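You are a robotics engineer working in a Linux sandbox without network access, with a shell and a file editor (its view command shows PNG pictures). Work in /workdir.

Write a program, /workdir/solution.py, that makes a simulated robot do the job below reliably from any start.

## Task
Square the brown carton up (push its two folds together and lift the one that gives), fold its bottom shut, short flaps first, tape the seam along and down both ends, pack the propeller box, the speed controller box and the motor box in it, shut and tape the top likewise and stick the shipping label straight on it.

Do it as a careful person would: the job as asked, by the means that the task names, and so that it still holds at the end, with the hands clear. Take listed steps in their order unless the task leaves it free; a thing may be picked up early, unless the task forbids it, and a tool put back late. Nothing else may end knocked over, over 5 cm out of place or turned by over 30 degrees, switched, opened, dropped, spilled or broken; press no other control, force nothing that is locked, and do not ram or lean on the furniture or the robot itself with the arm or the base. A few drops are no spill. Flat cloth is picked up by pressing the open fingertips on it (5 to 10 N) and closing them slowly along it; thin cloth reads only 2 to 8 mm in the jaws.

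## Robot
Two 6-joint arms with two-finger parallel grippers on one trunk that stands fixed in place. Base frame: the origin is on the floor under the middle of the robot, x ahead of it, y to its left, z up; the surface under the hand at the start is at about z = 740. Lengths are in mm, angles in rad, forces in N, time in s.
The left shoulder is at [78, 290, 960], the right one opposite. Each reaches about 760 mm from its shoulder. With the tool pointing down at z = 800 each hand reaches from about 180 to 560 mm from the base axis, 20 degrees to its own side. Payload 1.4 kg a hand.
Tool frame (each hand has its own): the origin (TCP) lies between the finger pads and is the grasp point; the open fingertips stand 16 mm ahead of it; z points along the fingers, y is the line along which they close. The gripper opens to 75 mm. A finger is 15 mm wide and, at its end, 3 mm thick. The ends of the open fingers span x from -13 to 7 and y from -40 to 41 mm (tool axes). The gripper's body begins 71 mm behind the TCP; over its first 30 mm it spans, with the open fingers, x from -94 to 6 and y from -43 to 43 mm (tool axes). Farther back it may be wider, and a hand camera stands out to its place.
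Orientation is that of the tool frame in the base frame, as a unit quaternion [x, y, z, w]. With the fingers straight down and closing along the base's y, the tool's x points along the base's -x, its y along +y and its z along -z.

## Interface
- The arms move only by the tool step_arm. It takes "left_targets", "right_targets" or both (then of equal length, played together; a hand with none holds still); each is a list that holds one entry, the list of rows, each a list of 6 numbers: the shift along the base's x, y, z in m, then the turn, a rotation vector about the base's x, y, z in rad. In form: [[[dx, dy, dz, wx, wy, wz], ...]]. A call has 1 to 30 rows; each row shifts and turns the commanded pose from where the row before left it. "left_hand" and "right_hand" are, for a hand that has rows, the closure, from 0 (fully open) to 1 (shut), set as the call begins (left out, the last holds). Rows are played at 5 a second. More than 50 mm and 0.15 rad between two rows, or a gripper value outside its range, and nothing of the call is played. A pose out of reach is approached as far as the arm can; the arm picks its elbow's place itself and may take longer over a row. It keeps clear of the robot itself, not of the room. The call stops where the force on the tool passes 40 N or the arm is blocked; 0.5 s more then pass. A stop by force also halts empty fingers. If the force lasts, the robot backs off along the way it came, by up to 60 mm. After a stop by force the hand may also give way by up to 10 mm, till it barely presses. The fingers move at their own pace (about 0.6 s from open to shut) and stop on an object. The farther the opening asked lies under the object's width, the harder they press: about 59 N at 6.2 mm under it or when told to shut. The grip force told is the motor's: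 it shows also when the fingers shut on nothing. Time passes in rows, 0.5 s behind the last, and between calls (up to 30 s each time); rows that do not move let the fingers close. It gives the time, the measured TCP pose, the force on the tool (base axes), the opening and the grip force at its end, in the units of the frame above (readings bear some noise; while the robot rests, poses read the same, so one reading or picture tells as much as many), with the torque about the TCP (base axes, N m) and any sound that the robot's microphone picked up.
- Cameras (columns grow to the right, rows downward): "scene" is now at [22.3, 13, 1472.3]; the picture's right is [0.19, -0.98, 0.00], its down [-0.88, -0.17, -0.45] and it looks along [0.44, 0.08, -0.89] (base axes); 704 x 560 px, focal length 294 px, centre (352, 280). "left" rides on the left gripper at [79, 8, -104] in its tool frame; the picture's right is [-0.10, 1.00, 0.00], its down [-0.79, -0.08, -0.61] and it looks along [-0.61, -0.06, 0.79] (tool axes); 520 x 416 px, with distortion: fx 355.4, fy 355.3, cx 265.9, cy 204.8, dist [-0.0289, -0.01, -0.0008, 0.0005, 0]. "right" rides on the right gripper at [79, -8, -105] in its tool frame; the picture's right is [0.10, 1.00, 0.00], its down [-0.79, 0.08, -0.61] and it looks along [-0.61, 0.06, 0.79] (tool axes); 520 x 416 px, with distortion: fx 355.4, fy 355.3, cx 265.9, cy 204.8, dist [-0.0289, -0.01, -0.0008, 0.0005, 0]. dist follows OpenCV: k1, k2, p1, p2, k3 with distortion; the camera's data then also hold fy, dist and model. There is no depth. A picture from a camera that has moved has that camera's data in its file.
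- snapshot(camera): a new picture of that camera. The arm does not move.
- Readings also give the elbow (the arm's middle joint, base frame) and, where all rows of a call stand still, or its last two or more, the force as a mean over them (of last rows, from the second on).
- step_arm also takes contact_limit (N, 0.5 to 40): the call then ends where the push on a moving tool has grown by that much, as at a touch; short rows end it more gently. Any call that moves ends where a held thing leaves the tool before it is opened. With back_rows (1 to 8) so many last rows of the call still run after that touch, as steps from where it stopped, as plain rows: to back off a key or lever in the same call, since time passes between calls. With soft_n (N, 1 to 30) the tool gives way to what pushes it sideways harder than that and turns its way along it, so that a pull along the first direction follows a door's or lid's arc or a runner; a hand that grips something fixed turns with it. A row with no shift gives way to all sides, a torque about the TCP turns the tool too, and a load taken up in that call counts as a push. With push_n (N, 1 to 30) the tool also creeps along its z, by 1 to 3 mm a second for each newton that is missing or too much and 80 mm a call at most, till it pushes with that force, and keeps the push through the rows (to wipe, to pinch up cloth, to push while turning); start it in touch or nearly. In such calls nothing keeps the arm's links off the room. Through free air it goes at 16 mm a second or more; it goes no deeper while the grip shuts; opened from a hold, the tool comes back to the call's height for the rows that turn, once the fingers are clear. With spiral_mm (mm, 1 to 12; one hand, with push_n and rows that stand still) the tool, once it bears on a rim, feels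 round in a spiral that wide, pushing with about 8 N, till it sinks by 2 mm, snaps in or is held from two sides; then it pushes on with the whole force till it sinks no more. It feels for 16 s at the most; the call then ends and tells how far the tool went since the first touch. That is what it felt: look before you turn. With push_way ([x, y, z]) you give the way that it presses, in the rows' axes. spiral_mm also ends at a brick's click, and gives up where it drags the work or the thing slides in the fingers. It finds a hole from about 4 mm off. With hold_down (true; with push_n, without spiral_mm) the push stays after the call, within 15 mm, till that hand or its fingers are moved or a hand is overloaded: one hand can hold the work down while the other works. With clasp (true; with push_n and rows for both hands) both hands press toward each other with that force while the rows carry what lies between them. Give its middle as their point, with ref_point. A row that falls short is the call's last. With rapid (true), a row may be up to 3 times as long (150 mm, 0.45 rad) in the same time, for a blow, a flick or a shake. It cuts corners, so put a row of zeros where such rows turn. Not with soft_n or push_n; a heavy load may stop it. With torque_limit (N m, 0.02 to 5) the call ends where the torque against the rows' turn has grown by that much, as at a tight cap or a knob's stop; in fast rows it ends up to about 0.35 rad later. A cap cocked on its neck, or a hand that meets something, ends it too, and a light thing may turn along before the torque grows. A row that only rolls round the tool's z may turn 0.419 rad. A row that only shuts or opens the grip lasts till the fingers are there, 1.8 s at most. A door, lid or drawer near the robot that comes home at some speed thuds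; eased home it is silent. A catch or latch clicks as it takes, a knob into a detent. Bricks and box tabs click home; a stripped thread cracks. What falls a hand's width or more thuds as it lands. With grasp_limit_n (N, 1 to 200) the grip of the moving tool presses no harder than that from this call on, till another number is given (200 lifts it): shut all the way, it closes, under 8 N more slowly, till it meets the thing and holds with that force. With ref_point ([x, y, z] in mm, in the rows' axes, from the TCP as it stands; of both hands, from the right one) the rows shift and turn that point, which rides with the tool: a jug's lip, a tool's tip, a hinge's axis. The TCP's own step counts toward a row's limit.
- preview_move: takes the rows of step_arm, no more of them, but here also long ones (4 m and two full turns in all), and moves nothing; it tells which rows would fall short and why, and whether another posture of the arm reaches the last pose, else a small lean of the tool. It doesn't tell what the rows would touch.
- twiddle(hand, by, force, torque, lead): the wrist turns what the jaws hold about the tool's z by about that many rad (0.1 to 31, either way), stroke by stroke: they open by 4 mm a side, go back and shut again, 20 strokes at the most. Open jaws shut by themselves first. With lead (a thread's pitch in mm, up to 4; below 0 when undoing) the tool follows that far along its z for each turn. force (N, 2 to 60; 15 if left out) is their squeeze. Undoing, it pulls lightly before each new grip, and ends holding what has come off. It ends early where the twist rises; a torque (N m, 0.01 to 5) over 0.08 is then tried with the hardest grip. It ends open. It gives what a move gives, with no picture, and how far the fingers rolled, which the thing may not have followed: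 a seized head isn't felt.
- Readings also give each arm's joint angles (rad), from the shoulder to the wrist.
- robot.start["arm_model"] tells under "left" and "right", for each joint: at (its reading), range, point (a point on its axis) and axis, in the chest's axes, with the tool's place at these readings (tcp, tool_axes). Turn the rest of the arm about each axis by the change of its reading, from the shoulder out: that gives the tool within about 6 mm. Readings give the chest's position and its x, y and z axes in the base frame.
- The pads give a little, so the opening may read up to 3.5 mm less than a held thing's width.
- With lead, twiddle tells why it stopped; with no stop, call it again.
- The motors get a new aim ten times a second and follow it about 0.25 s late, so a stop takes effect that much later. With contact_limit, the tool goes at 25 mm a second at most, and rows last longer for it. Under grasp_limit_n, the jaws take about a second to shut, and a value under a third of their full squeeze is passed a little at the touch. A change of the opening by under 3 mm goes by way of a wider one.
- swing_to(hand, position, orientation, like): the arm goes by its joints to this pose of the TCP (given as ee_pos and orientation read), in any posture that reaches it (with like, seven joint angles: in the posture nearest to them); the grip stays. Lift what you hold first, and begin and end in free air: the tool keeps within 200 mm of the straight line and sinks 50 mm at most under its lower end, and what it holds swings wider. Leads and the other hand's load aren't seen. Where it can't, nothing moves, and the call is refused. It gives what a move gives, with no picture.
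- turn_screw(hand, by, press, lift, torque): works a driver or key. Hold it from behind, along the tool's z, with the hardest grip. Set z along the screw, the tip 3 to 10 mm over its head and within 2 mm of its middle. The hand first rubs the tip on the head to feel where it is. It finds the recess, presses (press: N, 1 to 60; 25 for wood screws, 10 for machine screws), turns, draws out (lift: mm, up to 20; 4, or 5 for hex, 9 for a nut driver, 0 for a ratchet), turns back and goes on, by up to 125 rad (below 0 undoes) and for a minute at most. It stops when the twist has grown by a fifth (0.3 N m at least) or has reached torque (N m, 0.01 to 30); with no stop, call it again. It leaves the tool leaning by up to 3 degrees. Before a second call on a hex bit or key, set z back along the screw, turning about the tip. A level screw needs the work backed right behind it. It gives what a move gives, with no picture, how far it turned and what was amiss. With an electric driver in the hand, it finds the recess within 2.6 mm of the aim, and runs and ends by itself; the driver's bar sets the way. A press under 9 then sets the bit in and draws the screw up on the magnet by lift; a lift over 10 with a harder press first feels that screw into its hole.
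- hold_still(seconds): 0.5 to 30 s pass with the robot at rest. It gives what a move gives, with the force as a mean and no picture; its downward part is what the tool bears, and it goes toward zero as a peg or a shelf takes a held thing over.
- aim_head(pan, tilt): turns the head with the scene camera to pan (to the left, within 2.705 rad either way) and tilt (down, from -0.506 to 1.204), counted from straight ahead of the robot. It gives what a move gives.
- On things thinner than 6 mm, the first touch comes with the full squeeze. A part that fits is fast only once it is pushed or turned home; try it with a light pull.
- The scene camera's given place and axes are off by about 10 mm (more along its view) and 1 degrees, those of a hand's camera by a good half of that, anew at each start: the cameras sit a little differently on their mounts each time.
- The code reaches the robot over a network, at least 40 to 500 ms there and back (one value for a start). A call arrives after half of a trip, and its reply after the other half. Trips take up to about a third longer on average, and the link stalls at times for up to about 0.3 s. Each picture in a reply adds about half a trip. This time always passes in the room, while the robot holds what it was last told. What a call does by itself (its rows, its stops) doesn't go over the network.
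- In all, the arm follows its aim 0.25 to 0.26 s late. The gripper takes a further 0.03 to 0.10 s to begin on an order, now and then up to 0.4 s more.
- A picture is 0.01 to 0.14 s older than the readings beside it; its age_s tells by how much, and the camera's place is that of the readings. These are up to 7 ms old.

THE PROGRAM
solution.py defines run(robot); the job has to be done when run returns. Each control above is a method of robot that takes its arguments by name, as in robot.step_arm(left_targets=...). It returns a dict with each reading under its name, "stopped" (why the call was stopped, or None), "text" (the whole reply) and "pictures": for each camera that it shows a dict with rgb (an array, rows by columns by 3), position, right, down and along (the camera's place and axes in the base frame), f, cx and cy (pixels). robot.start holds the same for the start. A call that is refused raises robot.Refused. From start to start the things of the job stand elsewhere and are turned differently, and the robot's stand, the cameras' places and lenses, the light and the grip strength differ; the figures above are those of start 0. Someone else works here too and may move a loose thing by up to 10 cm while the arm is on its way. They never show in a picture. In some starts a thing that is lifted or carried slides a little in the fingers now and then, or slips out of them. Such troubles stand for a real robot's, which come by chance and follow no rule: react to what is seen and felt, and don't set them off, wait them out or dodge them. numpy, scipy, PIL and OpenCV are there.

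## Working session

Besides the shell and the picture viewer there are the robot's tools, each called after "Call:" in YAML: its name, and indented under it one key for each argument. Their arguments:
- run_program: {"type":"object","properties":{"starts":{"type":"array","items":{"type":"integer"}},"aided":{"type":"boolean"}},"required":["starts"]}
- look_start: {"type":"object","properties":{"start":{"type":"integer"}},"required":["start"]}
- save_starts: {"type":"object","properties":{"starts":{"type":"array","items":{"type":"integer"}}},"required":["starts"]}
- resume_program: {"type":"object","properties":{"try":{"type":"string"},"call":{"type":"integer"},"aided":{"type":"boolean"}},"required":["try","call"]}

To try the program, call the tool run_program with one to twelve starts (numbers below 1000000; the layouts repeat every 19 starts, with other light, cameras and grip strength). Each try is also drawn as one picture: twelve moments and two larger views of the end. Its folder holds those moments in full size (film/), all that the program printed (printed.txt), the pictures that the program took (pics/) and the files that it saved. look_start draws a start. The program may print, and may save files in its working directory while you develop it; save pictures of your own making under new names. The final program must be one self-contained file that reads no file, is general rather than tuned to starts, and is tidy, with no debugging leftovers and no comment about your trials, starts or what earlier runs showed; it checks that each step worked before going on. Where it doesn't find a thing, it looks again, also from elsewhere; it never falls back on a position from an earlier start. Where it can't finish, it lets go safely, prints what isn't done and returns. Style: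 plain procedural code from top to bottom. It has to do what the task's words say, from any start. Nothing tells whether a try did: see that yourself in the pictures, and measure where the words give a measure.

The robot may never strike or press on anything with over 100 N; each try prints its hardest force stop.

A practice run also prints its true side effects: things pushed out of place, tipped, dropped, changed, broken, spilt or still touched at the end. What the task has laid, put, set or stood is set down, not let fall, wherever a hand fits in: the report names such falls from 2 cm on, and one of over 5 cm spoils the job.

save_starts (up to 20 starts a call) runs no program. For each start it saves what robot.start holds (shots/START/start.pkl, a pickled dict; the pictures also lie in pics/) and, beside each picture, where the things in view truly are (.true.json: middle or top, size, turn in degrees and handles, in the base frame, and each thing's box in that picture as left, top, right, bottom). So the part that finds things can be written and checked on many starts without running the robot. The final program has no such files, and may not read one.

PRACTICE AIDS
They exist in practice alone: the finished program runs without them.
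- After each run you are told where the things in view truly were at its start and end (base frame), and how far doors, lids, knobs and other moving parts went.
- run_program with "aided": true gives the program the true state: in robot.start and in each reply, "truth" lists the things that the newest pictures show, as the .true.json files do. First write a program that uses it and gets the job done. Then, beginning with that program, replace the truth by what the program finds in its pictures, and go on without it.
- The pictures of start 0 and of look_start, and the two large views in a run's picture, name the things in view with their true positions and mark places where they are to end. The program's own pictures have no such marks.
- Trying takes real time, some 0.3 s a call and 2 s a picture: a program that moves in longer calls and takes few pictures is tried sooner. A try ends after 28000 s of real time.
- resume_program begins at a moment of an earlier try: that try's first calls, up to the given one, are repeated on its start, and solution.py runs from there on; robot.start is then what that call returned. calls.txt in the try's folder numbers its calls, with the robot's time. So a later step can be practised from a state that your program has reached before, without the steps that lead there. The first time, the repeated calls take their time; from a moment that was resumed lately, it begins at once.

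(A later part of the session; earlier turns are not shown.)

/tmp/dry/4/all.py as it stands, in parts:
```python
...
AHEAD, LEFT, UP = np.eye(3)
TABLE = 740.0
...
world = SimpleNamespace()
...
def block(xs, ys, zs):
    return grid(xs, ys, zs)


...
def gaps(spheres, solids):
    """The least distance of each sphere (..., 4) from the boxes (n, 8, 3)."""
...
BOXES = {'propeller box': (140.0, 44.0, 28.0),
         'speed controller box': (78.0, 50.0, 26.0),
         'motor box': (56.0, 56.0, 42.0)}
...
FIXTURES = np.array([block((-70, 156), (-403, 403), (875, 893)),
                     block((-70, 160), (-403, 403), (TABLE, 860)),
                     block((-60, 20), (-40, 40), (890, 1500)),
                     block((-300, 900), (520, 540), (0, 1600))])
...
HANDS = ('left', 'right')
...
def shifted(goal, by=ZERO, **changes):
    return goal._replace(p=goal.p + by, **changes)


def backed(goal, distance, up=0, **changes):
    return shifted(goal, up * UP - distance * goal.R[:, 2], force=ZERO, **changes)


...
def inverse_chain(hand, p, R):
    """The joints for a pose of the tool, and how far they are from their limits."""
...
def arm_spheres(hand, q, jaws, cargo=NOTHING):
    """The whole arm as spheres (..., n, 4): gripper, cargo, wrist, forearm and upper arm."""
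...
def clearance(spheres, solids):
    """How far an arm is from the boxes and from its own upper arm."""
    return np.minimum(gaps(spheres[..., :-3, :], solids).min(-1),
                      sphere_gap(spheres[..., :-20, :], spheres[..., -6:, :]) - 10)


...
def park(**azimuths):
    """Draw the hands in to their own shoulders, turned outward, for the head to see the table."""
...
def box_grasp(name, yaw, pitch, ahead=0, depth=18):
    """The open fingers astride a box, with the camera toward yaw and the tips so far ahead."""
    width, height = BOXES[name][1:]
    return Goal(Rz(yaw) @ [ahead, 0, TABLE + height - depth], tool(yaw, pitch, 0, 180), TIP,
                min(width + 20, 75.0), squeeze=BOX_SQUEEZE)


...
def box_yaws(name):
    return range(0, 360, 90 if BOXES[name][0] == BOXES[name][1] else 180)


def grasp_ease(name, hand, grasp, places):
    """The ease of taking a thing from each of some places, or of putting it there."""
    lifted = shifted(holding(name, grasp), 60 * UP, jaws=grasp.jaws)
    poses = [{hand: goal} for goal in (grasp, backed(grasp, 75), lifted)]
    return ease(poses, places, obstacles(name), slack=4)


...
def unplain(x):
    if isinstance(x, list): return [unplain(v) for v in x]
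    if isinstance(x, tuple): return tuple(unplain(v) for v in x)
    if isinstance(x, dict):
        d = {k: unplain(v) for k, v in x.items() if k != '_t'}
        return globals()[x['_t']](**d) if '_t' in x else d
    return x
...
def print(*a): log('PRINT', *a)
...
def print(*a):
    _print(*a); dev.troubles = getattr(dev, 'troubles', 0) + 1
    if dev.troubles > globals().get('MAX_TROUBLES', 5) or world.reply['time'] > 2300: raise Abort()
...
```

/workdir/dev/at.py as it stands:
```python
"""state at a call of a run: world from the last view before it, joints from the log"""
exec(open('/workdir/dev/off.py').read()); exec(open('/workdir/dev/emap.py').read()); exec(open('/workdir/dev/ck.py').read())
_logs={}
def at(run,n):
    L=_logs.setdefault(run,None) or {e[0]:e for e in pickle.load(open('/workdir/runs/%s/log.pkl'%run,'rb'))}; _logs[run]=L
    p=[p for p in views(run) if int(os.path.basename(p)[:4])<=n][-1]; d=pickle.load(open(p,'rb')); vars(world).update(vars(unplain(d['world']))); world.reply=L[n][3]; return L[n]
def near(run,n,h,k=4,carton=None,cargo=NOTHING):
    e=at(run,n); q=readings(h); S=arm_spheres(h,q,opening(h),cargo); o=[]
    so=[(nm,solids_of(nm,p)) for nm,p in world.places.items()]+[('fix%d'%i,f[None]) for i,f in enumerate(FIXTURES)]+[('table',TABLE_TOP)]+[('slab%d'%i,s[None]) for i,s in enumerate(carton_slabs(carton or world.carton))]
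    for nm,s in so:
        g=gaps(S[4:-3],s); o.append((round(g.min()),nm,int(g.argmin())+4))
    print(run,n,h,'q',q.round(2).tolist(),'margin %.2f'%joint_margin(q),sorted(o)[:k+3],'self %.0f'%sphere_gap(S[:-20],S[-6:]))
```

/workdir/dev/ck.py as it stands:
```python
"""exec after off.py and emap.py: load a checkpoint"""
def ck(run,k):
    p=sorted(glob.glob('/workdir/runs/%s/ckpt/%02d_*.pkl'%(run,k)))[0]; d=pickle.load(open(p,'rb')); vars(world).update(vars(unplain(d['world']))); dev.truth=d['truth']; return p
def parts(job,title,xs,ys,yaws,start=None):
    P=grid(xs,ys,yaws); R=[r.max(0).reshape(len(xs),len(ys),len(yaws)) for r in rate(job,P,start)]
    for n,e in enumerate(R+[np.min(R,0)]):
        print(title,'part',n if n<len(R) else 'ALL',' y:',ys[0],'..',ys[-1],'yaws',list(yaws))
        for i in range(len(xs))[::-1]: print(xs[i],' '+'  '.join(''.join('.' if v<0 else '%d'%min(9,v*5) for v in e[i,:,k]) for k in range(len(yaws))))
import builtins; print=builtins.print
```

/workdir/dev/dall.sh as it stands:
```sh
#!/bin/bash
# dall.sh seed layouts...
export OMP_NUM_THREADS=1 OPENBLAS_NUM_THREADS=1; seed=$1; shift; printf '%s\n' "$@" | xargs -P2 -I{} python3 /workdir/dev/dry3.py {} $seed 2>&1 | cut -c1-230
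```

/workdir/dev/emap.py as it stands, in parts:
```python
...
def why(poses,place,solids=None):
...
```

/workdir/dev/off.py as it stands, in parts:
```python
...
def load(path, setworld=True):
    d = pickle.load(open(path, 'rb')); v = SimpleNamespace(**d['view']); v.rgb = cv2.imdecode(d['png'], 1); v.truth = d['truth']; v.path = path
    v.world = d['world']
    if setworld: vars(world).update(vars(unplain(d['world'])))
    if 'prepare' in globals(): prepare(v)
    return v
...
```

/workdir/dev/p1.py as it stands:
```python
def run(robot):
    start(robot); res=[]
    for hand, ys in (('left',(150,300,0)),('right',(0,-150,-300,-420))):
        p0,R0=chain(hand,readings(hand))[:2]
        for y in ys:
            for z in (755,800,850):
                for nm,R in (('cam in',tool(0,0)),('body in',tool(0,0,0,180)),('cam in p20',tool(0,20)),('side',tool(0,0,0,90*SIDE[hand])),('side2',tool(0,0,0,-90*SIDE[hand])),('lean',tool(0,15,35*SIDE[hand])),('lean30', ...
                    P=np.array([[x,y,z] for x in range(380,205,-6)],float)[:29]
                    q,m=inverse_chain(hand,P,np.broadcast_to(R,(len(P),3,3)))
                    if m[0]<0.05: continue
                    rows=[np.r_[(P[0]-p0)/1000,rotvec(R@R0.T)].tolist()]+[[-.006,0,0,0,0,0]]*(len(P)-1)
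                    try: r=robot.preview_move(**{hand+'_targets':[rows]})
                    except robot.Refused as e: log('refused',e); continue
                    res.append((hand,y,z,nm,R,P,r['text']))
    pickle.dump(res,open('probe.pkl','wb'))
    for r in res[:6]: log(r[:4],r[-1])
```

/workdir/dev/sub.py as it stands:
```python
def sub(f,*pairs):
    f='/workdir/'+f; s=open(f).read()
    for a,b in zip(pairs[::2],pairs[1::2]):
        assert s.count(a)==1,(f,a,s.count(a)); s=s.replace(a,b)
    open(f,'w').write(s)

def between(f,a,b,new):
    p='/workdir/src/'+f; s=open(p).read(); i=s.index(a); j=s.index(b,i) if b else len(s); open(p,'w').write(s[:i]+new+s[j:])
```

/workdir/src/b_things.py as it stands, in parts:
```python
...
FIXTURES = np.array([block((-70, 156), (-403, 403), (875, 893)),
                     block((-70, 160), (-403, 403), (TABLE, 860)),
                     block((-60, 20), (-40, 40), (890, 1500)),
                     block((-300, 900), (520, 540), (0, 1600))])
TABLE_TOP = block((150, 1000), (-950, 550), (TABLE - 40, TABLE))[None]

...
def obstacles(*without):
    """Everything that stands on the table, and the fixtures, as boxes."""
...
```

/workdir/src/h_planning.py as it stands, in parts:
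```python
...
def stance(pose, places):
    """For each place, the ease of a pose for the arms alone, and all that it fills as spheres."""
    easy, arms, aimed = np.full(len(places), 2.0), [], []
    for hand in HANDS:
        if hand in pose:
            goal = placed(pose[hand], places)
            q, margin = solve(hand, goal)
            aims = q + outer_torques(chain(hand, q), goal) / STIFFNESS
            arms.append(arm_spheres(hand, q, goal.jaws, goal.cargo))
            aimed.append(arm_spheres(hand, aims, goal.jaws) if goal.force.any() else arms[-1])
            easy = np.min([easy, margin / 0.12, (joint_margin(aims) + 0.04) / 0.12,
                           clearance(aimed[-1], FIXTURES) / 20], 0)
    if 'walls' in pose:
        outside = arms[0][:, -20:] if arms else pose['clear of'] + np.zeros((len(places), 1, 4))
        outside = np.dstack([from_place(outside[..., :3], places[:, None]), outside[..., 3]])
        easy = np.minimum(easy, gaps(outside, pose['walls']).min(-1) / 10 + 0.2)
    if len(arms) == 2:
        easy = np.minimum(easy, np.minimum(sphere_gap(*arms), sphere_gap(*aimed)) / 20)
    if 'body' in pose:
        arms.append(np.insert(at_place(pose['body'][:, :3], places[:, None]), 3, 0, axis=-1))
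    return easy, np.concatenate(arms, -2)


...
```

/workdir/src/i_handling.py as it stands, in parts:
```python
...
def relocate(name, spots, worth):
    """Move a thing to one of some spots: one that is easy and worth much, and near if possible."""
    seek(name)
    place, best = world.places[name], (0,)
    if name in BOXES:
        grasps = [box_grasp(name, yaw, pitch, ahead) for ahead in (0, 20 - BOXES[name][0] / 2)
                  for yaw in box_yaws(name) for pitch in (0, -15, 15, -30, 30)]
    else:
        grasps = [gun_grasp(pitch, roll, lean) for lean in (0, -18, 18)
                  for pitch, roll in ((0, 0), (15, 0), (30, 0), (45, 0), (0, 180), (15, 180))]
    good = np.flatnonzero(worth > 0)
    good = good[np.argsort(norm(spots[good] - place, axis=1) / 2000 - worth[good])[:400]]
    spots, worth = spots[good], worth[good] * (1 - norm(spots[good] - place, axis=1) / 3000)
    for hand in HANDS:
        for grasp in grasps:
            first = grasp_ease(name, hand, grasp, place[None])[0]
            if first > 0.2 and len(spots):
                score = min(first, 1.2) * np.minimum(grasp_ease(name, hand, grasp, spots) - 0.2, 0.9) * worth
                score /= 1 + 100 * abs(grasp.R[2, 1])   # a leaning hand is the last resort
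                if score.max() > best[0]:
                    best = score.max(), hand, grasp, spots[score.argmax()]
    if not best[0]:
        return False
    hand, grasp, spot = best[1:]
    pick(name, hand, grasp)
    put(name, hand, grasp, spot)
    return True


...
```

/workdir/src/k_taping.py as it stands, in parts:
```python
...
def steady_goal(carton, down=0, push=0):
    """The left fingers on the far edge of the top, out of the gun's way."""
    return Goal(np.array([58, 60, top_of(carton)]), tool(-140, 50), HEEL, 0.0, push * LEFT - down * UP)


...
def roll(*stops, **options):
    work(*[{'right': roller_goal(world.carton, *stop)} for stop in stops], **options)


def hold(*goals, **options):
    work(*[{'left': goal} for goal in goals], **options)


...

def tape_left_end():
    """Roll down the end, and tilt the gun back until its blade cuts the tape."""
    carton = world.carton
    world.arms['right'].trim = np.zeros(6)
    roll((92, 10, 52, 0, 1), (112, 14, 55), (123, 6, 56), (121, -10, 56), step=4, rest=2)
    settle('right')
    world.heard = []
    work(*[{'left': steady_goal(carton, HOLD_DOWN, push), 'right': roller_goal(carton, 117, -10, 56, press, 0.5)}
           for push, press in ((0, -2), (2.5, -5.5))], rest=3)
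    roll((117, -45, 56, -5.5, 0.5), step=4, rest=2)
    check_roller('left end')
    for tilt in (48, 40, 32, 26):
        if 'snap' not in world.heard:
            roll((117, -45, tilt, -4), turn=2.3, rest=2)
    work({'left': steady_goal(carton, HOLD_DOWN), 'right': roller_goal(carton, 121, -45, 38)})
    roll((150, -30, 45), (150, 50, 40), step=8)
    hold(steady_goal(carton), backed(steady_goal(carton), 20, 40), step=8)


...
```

```bash
cd /workdir && head -c 1500 runs/052_start6/out.txt; cat > /tmp/t4.py <<'E'
exec(open('/workdir/dev/at.py').read())
import re
res=pickle.load(open('/workdir/runs/052_start6/probe.pkl','rb'))
for hand,y,z,nm,R,P,t in res:
    m=re.search(r"row (\d+): the arm would meet the robot's body; short by ([\d.]+)",t)
    q,mg=inverse_chain(hand,P,np.broadcast_to(R,(len(P),3,3)))
    S=arm_spheres(hand,q,75.)
    last=(mg>0).cumprod().sum()-1
    k=int(m.group(1))-1 if m else last
    if k>last: k=last; m=None
    g=[gaps(S[k,:-3],f[None]) for f in FIXTURES[:2]]; i=g[1].argmin()
    if m or min(g[0].min(),g[1].min())<10: print(hand[0],y,z,nm,'HIT' if m else 'free','x',P[k,0],m and m.group(2),'plate %.0f body %.0f'%(g[0].min(),g[1].min()),i,S[k,i].round())
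E
python3 /tmp/t4.py
```

```text
('left', 150, 755, 'cam in') every row is in reach
('left', 150, 755, 'cam in p20') left hand would fall short: row 15, 16, 17, 18, 19, 20, 21, 22, 23, 24, 25, 26, 27, 28, 29 (row 15: the arm would meet the robot's body; short by 6.0 mm and 0.0 rad; no clear posture reaches the last pose from here; it does with the tool turned by [0.0, 0.524, 0.0] rad about the base axes)
('left', 150, 755, 'side') left hand would fall short: row 27, 28, 29 (row 27: the arm would meet the robot's body; short by 3.0 mm and 0.0 rad; no clear posture reaches the last pose from here; it does with the tool turned by [0.0, 0.262, 0.0] rad about the base axes)
('left', 150, 755, 'side2') left hand would fall short: row 23, 24, 25, 26, 27, 28, 29 (row 23: joint 6 at its end (1 is at the shoulder); short by 7.0 mm and 0.0 rad; no clear posture reaches the last pose from here; it does with the tool turned by [0.0, 0.262, 0.0] rad about the base axes)
('left', 150, 755, 'lean') left hand would fall short: row 17, 18, 19, 20, 21, 22, 23, 24, 25, 26, 27, 28, 29 (row 17: the arm would meet the robot's body; short by 5.0 mm and 0.0 rad; no clear posture reaches the last pose from here; it does with the tool turned by [0.419, 0.297, -0.105] rad about the base axes)
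('left', 150, 755, 'lean30') left hand would fall short: row 25, 26, 27, 28, 29 (row 25: joint 3, 4 at its end (1 is at the shoulder); short by 7.0 mm and 0.0 rad; no clear posture reaches the last pose from here; it does with the tool turned by [l 150 755 cam in free x 212.0 None plate -12 body -11 21 [126. 158. 868.  19.]
l 150 755 cam in p20 HIT x 296.0 6.0 plate 29 body -2 21 [177. 158. 832.  19.]
l 150 755 side HIT x 224.0 3.0 plate 34 body -7 7 [175. 132. 805.  22.]
l 150 755 lean HIT x 284.0 5.0 plate 42 body -1 21 [178. 221. 818.  19.]
l 150 755 lean30 free x 248.0 None plate -17 body -30 21 [139. 242. 751.  19.]
l 150 800 cam in free x 212.0 None plate 1 body 34 21 [126. 158. 913.  19.]
l 150 800 cam in p20 free x 212.0 None plate -21 body -2 21 [ 93. 158. 877.  19.]
l 150 800 side HIT x 224.0 3.0 plate 2 body -8 7 [174. 132. 850.  22.]
l 150 800 lean HIT x 272.0 6.0 plate -3 body -12 21 [166. 221. 863.  19.]
l 150 800 lean30 HIT x 290.0 3.0 plate 43 body 2 21 [181. 242. 796.  19.]
l 150 850 side free x 212.0 None plate -12 body -0 3 [170. 145. 858.  11.]
l 150 850 lean free x 212.0 None plate 1 body 34 21 [106. 221. 913.  19.]
l 150 850 lean30 HIT x 290.0 3.0 plate 20 body 2 21 [181. 242. 846.  19.]
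l 300 755 cam in free x 212.0 None plate -12 body -11 21 [126. 308. 868.  19.]
l 300 755 cam in p20 HIT x 296.0 6.0 plate 29 body -2 21 [177. 308. 832.  19.]
l 300 755 side HIT x 224.0 3.0 plate 34 body -7 7 [175. 282. 805.  22.]
l 300 755 side2 HIT x 224.0 3.0 plate 34 body -7 6 [175. 318. 805.  22.]
l 300 755 lean HIT x 284.0 5.0 plate 42 body -1 21 [178. 371. 818.  19.]
l 300 755 lean30 HIT x 236.0 6.0 plate 16 body -30 21 [127. 392. 751.  19.]
l 300 800 cam in HIT x 212.0 5.0 plate 1 body 34 21 [126. 308. 913.  19.]
l 300 800 cam in p20 HIT x 236.0 6.0 plate -21 body -2 21 [117. 308. 877.  19.]
l 300 800 side HIT x 224.0 3.0 plate 2 body -7 7 [175. 282. 850.  22.]
l 300 800 side2 HIT x 224.0 3.0 plate 2 body -7 6 [175. 318. 850.  22.]
l 300 800 lean HIT x 272.0 6.0 plate -3 body -12 21 [166. 371. 863.  19.]
l 300 800 lean30 HIT x 290.0 3.0 plate 61 body 2 21 [181. 392. 796.  19.]
l 300 850 cam in HIT x 224.0 4.0 plate 51 body 57 0 [224. 340. 840.   7.]
l 300 850 cam in p20 HIT x 254.0 6.0 plate 15 body 48 21 [135. 308. 927.  19.]
l 300 850 side free x 212.0 None plate -12 body -0 3 [171. 295. 858.  11.]
l 300 850 side2 free x 212.0 None plate -12 body -0 2 [171. 305. 858.  11.]
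l 300 850 lean free x 212.0 None plate 1 body 34 21 [106. 371. 913.  19.]
l 300 850 lean30 HIT x 290.0 3.0 plate 20 body 2 21 [181. 392. 846.  19.]
l 0 755 cam in free x 212.0 None plate -12 body -11 21 [126.   8. 868.  19.]
l 0 755 cam in p20 HIT x 296.0 6.0 plate 29 body -2 21 [177.   8. 832.  19.]
l 0 755 side HIT x 224.0 3.0 plate 34 body -7 7 [175. -18. 805.  22.]
l 0 755 lean HIT x 284.0 5.0 plate 42 body -1 21 [178.  71. 818.  19.]
l 0 755 lean30 HIT x 254.0 3.0 plate -25 body -30 21 [145.  92. 751.  19.]
l 0 800 cam in free x 212.0 None plate 1 body 34 21 [126.   8. 913.  19.]
l 0 800 cam in p20 free x 212.0 None plate -21 body -2 21 [ 93.   8. 877.  19.]
l 0 800 side free x 212.0 None plate -7 body -20 7 [162. -18. 850.  22.]
l 0 800 lean HIT x 272.0 6.0 plate -3 body -12 21 [166.  71. 863.  19.]
l 0 800 lean30 HIT x 290.0 3.0 plate 31 body 2 21 [181.  92. 796.  19.]
l 0 850 side free x 212.0 None plate -12 body -1 3 [170.  -5. 858.  11.]
l 0 850 lean free x 212.0 None plate 1 body 34 21 [106.  71. 913.  19.]
l 0 850 lean30 HIT x 290.0 3.0 plate 20 body 2 21 [181.  92. 846.  19.]
r 0 755 cam in free x 212.0 None plate -12 body -11 21 [126.  -8. 868.  19.]
r 0 755 cam in p20 HIT x 296.0 7.0 plate 29 body -2 21 [177.  -8. 832.  19.]
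r 0 755 side HIT x 224.0 3.0 plate 34 body -7 6 [175.  18. 805.  22.]
r 0 755 lean HIT x 284.0 5.0 plate 42 body -1 21 [178. -71. 818.  19.]
r 0 755 lean30 HIT x 254.0 3.0 plate -25 body -30 21 [145. -92. 751.  19.]
r 0 800 cam in free x 212.0 None plate 1 body 34 21 [126.  -8. 913.  19.]
r 0 800 cam in p20 free x 212.0 None plate -21 body -2 21 [ 93.  -8. 877.  19.]
r 0 800 side free x 212.0 None plate -7 body -20 6 [162.  18. 850.  22.]
r 0 800 lean HIT x 272.0 6.0 plate -3 body -12 21 [166. -71. 863.  19.]
r 0 800 lean30 HIT x 290.0 3.0 plate 31 body 2 21 [181. -92. 796.  19.]
r 0 850 side free x 212.0 None plate -12 body -1 2 [170.   5. 858.  11.]
r 0 850 lean free x 212.0 None plate 1 body 34 21 [106. -71. 913.  19.]
r 0 850 lean30 HIT x 290.0 3.0 plate 20 body 2 21 [181. -92. 846.  19.]
r -150 755 cam in free x 212.0 None plate -12 body -11 21 [ 126. -158.  868.   19.]
r -150 755 cam in p20 HIT x 296.0 7.0 plate 29 body -2 21 [ 177. -158.  832.   19.]
r -150 755 side HIT x 224.0 3.0 plate 34 body -7 6 [ 175. -132.  805.   22.]
r -150 755 lean HIT x 284.0 4.0 plate 42 body -1 21 [ 178. -221.  818.   19.]
r -150 755 lean30 free x 248.0 None plate -17 body -30 21 [ 139. -242.  751.   19.]
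r -150 800 cam in free x 212.0 None plate 1 body 34 21 [ 126. -158.  913.   19.]
r -150 800 cam in p20 free x 212.0 None plate -21 body -2 21 [  93. -158.  877.   19.]
r -150 800 side HIT x 224.0 3.0 plate 2 body -8 6 [ 174. -132.  850.   22.]
r -150 800 lean HIT x 272.0 6.0 plate -3 body -12 21 [ 166. -221.  863.   19.]
r -150 800 lean30 HIT x 290.0 3.0 plate 43 body 2 21 [ 181. -242.  796.   19.]
r -150 850 side free x 212.0 None plate -12 body -0 2 [ 170. -145.  858.   11.]
r -150 850 lean free x 212.0 None plate 1 body 34 21 [ 106. -221.  913.   19.]
r -150 850 lean30 HIT x 290.0 3.0 plate 20 body 2 21 [ 181. -242.  846.   19.]
r -300 755 cam in free x 212.0 None plate -12 body -11 21 [ 126. -308.  868.   19.]
r -300 755 cam in p20 HIT x 296.0 7.0 plate 29 body -2 21 [ 177. -308.  832.   19.]
r -300 755 side HIT x 224.0 3.0 plate 34 body -7 6 [ 175. -282.  805.   22.]
r -300 755 side2 HIT x 224.0 3.0 plate 34 body -7 7 [ 175. -318.  805.   22.]
r -300 755 lean HIT x 284.0 4.0 plate 42 body -1 21 [ 178. -371.  818.   19.]
r -300 755 lean30 HIT x 236.0 6.0 plate 16 body -30 21 [ 127. -392.  751.   19.]
r -300 800 cam in HIT x 212.0 5.0 plate 1 body 34 21 [ 126. -308.  913.   19.]
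r -300 800 cam in p20 HIT x 236.0 6.0 plate -21 body -2 21 [ 117. -308.  877.   19.]
r -300 800 side HIT x 224.0 3.0 plate 2 body -7 6 [ 175. -282.  850.   22.]
r -300 800 side2 HIT x 224.0 3.0 plate 2 body -7 7 [ 175. -318.  850.   22.]
r -300 800 lean HIT x 272.0 6.0 plate -3 body -12 21 [ 166. -371.  863.   19.]
r -300 800 lean30 HIT x 290.0 3.0 plate 61 body 2 21 [ 181. -392.  796.   19.]
r -300 850 cam in HIT x 224.0 4.0 plate 51 body 57 0 [ 224. -260.  840.    7.]
r -300 850 cam in p20 HIT x 254.0 6.0 plate 15 body 48 21 [ 135. -308.  927.   19.]
r -300 850 side free x 212.0 None plate -12 body -0 2 [ 171. -295.  858.   11.]
r -300 850 side2 free x 212.0 None plate -12 body -0 3 [ 171. -305.  858.   11.]
r -300 850 lean free x 212.0 None plate 1 body 34 21 [ 106. -371.  913.   19.]
r -300 850 lean30 HIT x 290.0 3.0 plate 20 body 2 21 [ 181. -392.  846.   19.]
r -420 755 cam in free x 212.0 None plate 7 body 7 21 [ 126. -428.  868.   19.]
r -420 755 cam in p20 HIT x 296.0 6.0 plate 35 body 11 21 [ 177. -428.  832.   19.]
r -420 755 side HIT x 224.0 3.0 plate 34 body -8 6 [ 174. -402.  805.   22.]
r -420 755 side2 HIT x 224.0 3.0 plate 41 body 16 7 [ 175. -438.  805.   22.]
r -420 755 lean30 HIT x 218.0 7.0 plate 45 body 14 6 [ 187. -426.  820.   22.]
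r -420 800 cam in p20 free x 212.0 None plate 6 body 11 21 [  93. -428.  877.   19.]
r -420 800 side HIT x 224.0 3.0 plate 2 body -7 6 [ 175. -402.  850.   22.]
r -420 800 side2 HIT x 224.0 3.0 plate 25 body 16 7 [ 175. -438.  850.   22.]
r -420 800 lean30 HIT x 212.0 9.0 plate 13 body 10 6 [ 181. -426.  865.   22.]
r -420 850 side free x 212.0 None plate -12 body 4 4 [ 168. -410.  878.   17.]
```

```bash
cd /workdir
cat > /tmp/ed4.py <<'E'
exec(open('/workdir/dev/sub.py').read())
sub('src/b_things.py', "                     block((-70, 160), (-403, 403), (TABLE, 860)),\n", "                     block((-70, 150), (-450, 450), (TABLE, 840)),\n",
"TABLE_TOP = block(", "GUARDED = block((-70, 161), (-460, 460), (TABLE, 852))[None]   # the robot takes no aim in here\nTABLE_TOP = block(")
sub('src/h_planning.py', """            aimed.append(arm_spheres(hand, aims, goal.jaws) if goal.force.any() else arms[-1])
""", """            aimed.append(arm_spheres(hand, aims - world.arms[hand].errors[:6], goal.jaws))
""", "clearance(aimed[-1], FIXTURES) / 20], 0)", "clearance(aimed[-1], GUARDED) / 14], 0)")
sub('src/k_taping.py', """    roll((150, -30, 45), (150, 50, 40), step=8)
    hold(steady_goal(carton), backed(steady_goal(carton), 20, 40), step=8)
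""", """    roll((150, -30, 45), step=8)
    hold(steady_goal(carton), backed(steady_goal(carton), 20, 40), step=8)
    park(left=5)
    roll((150, 50, 40))
""", """    tape_left_end()
    park(left=5)
""", """    tape_left_end()
""")
E
python3 /tmp/ed4.py; cat > /tmp/t3.py <<'E'
exec(open('/workdir/dev/at.py').read()); exec(open('/workdir/dev/top.py').read())
vars(world).update(vars(unplain(pickle.load(open('/tmp/dry/6/world.pkl','rb')))))
name='propeller box'
G=[(yaw,pitch,ahead) for ahead in (0, -25,-50,25,50) for yaw in box_yaws(name) for pitch in (0, -15, 15, -30, 30)]
for h in HANDS:
    for k in G:
      g=box_grasp(name,*k); f=grasp_ease(name,h,g,world.places[name][None])[0]
      if f>0: print('  ',h,k,'%.2f'%f); why([{h:x} for x in (g,backed(g,75),shifted(g,60*UP))],world.places[name],obstacles(name))
E
python3 /tmp/t3.py
```

```text
   left (0, 0, -25) 0.45
0 l m0.84 J3 0.84 aimJ3 0.84 gap 5(#9) aimfix 12 self 124
1 l m0.72 J4 0.72 aimJ4 0.72 gap 52(#21) aimfix 52 self 104
2 l m0.78 J4 0.78 aimJ4 0.78 gap 38(#21) aimfix 38 self 108
   left (0, 0, -50) 0.05
0 l m0.94 J3 0.94 aimJ3 0.94 gap -3(#7) aimfix 37 self 139
1 l m0.70 J4 0.70 aimJ4 0.70 gap 35(#1) aimfix 66 self 115
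2 l m0.75 J4 0.75 aimJ4 0.75 gap 29(#1) aimfix 55 self 119
   left (0, -15, -50) 0.16
0 l m0.68 J3 0.68 aimJ3 0.68 gap 8(#7) aimfix 14 self 134
1 l m0.73 J3 0.73 aimJ3 0.73 gap 16(#21) aimfix 16 self 96
2 l m0.77 J3 0.77 aimJ3 0.77 gap 14(#21) aimfix 14 self 110
   left (0, 15, 25) 0.14
0 l m0.85 J4 0.85 aimJ4 0.85 gap -1(#21) aimfix -1 self 110
1 l m0.54 J4 0.54 aimJ4 0.54 gap 57(#9) aimfix 68 self 96
2 l m0.62 J4 0.62 aimJ4 0.62 gap 47(#9) aimfix 50 self 90
   left (0, 30, 50) 0.50
0 l m0.65 J4 0.65 aimJ4 0.65 gap 6(#12) aimfix 16 self 103
1 l m0.36 J4 0.36 aimJ4 0.36 gap 27(#9) aimfix 83 self 92
2 l m0.46 J4 0.46 aimJ4 0.46 gap 31(#9) aimfix 45 self 84
   right (180, 0, 50) 0.35
0 r m0.04 J6 0.04 aimJ6 0.04 gap 34(#6) aimfix 43 self 199
1 r m0.04 J6 0.04 aimJ6 0.04 gap 39(#0) aimfix 40 self 185
2 r m0.04 J6 0.04 aimJ6 0.04 gap 37(#2) aimfix 38 self 189
```

```bash
cd /workdir && cat > /tmp/ed5.py <<'E'
exec(open('/workdir/dev/sub.py').read())
sub('src/i_handling.py', """        grasps = [box_grasp(name, yaw, pitch, ahead) for ahead in (0, 20 - BOXES[name][0] / 2)
                  for yaw in box_yaws(name) for pitch in (0, -15, 15, -30, 30)]
""", """        aheads = [ahead for ahead in (0, -15, 15, -30, 30, -45, 45) if abs(ahead) < BOXES[name][0] / 2 - 20]
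        grasps = [box_grasp(name, yaw, pitch, ahead) for ahead in aheads
                  for yaw in box_yaws(name) for pitch in (0, -15, 15, -30, 30)]
""", """            if first > 0.2 and len(spots):
""", """            if first > 0.2 and len(spots) and min(first, 1.2) * 0.9 * worth.max() > best[0]:
""")
E
python3 /tmp/ed5.py; dev/b.sh 99; cat > /tmp/bg.sh <<'E'
cd /workdir; dev/dall.sh 1 6 1 2 3 5 8 11 12 14 15 17 18 > /tmp/dall.txt 2>&1
E
nohup bash /tmp/bg.sh >/dev/null 2>&1 &
```

```text
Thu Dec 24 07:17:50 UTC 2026
```

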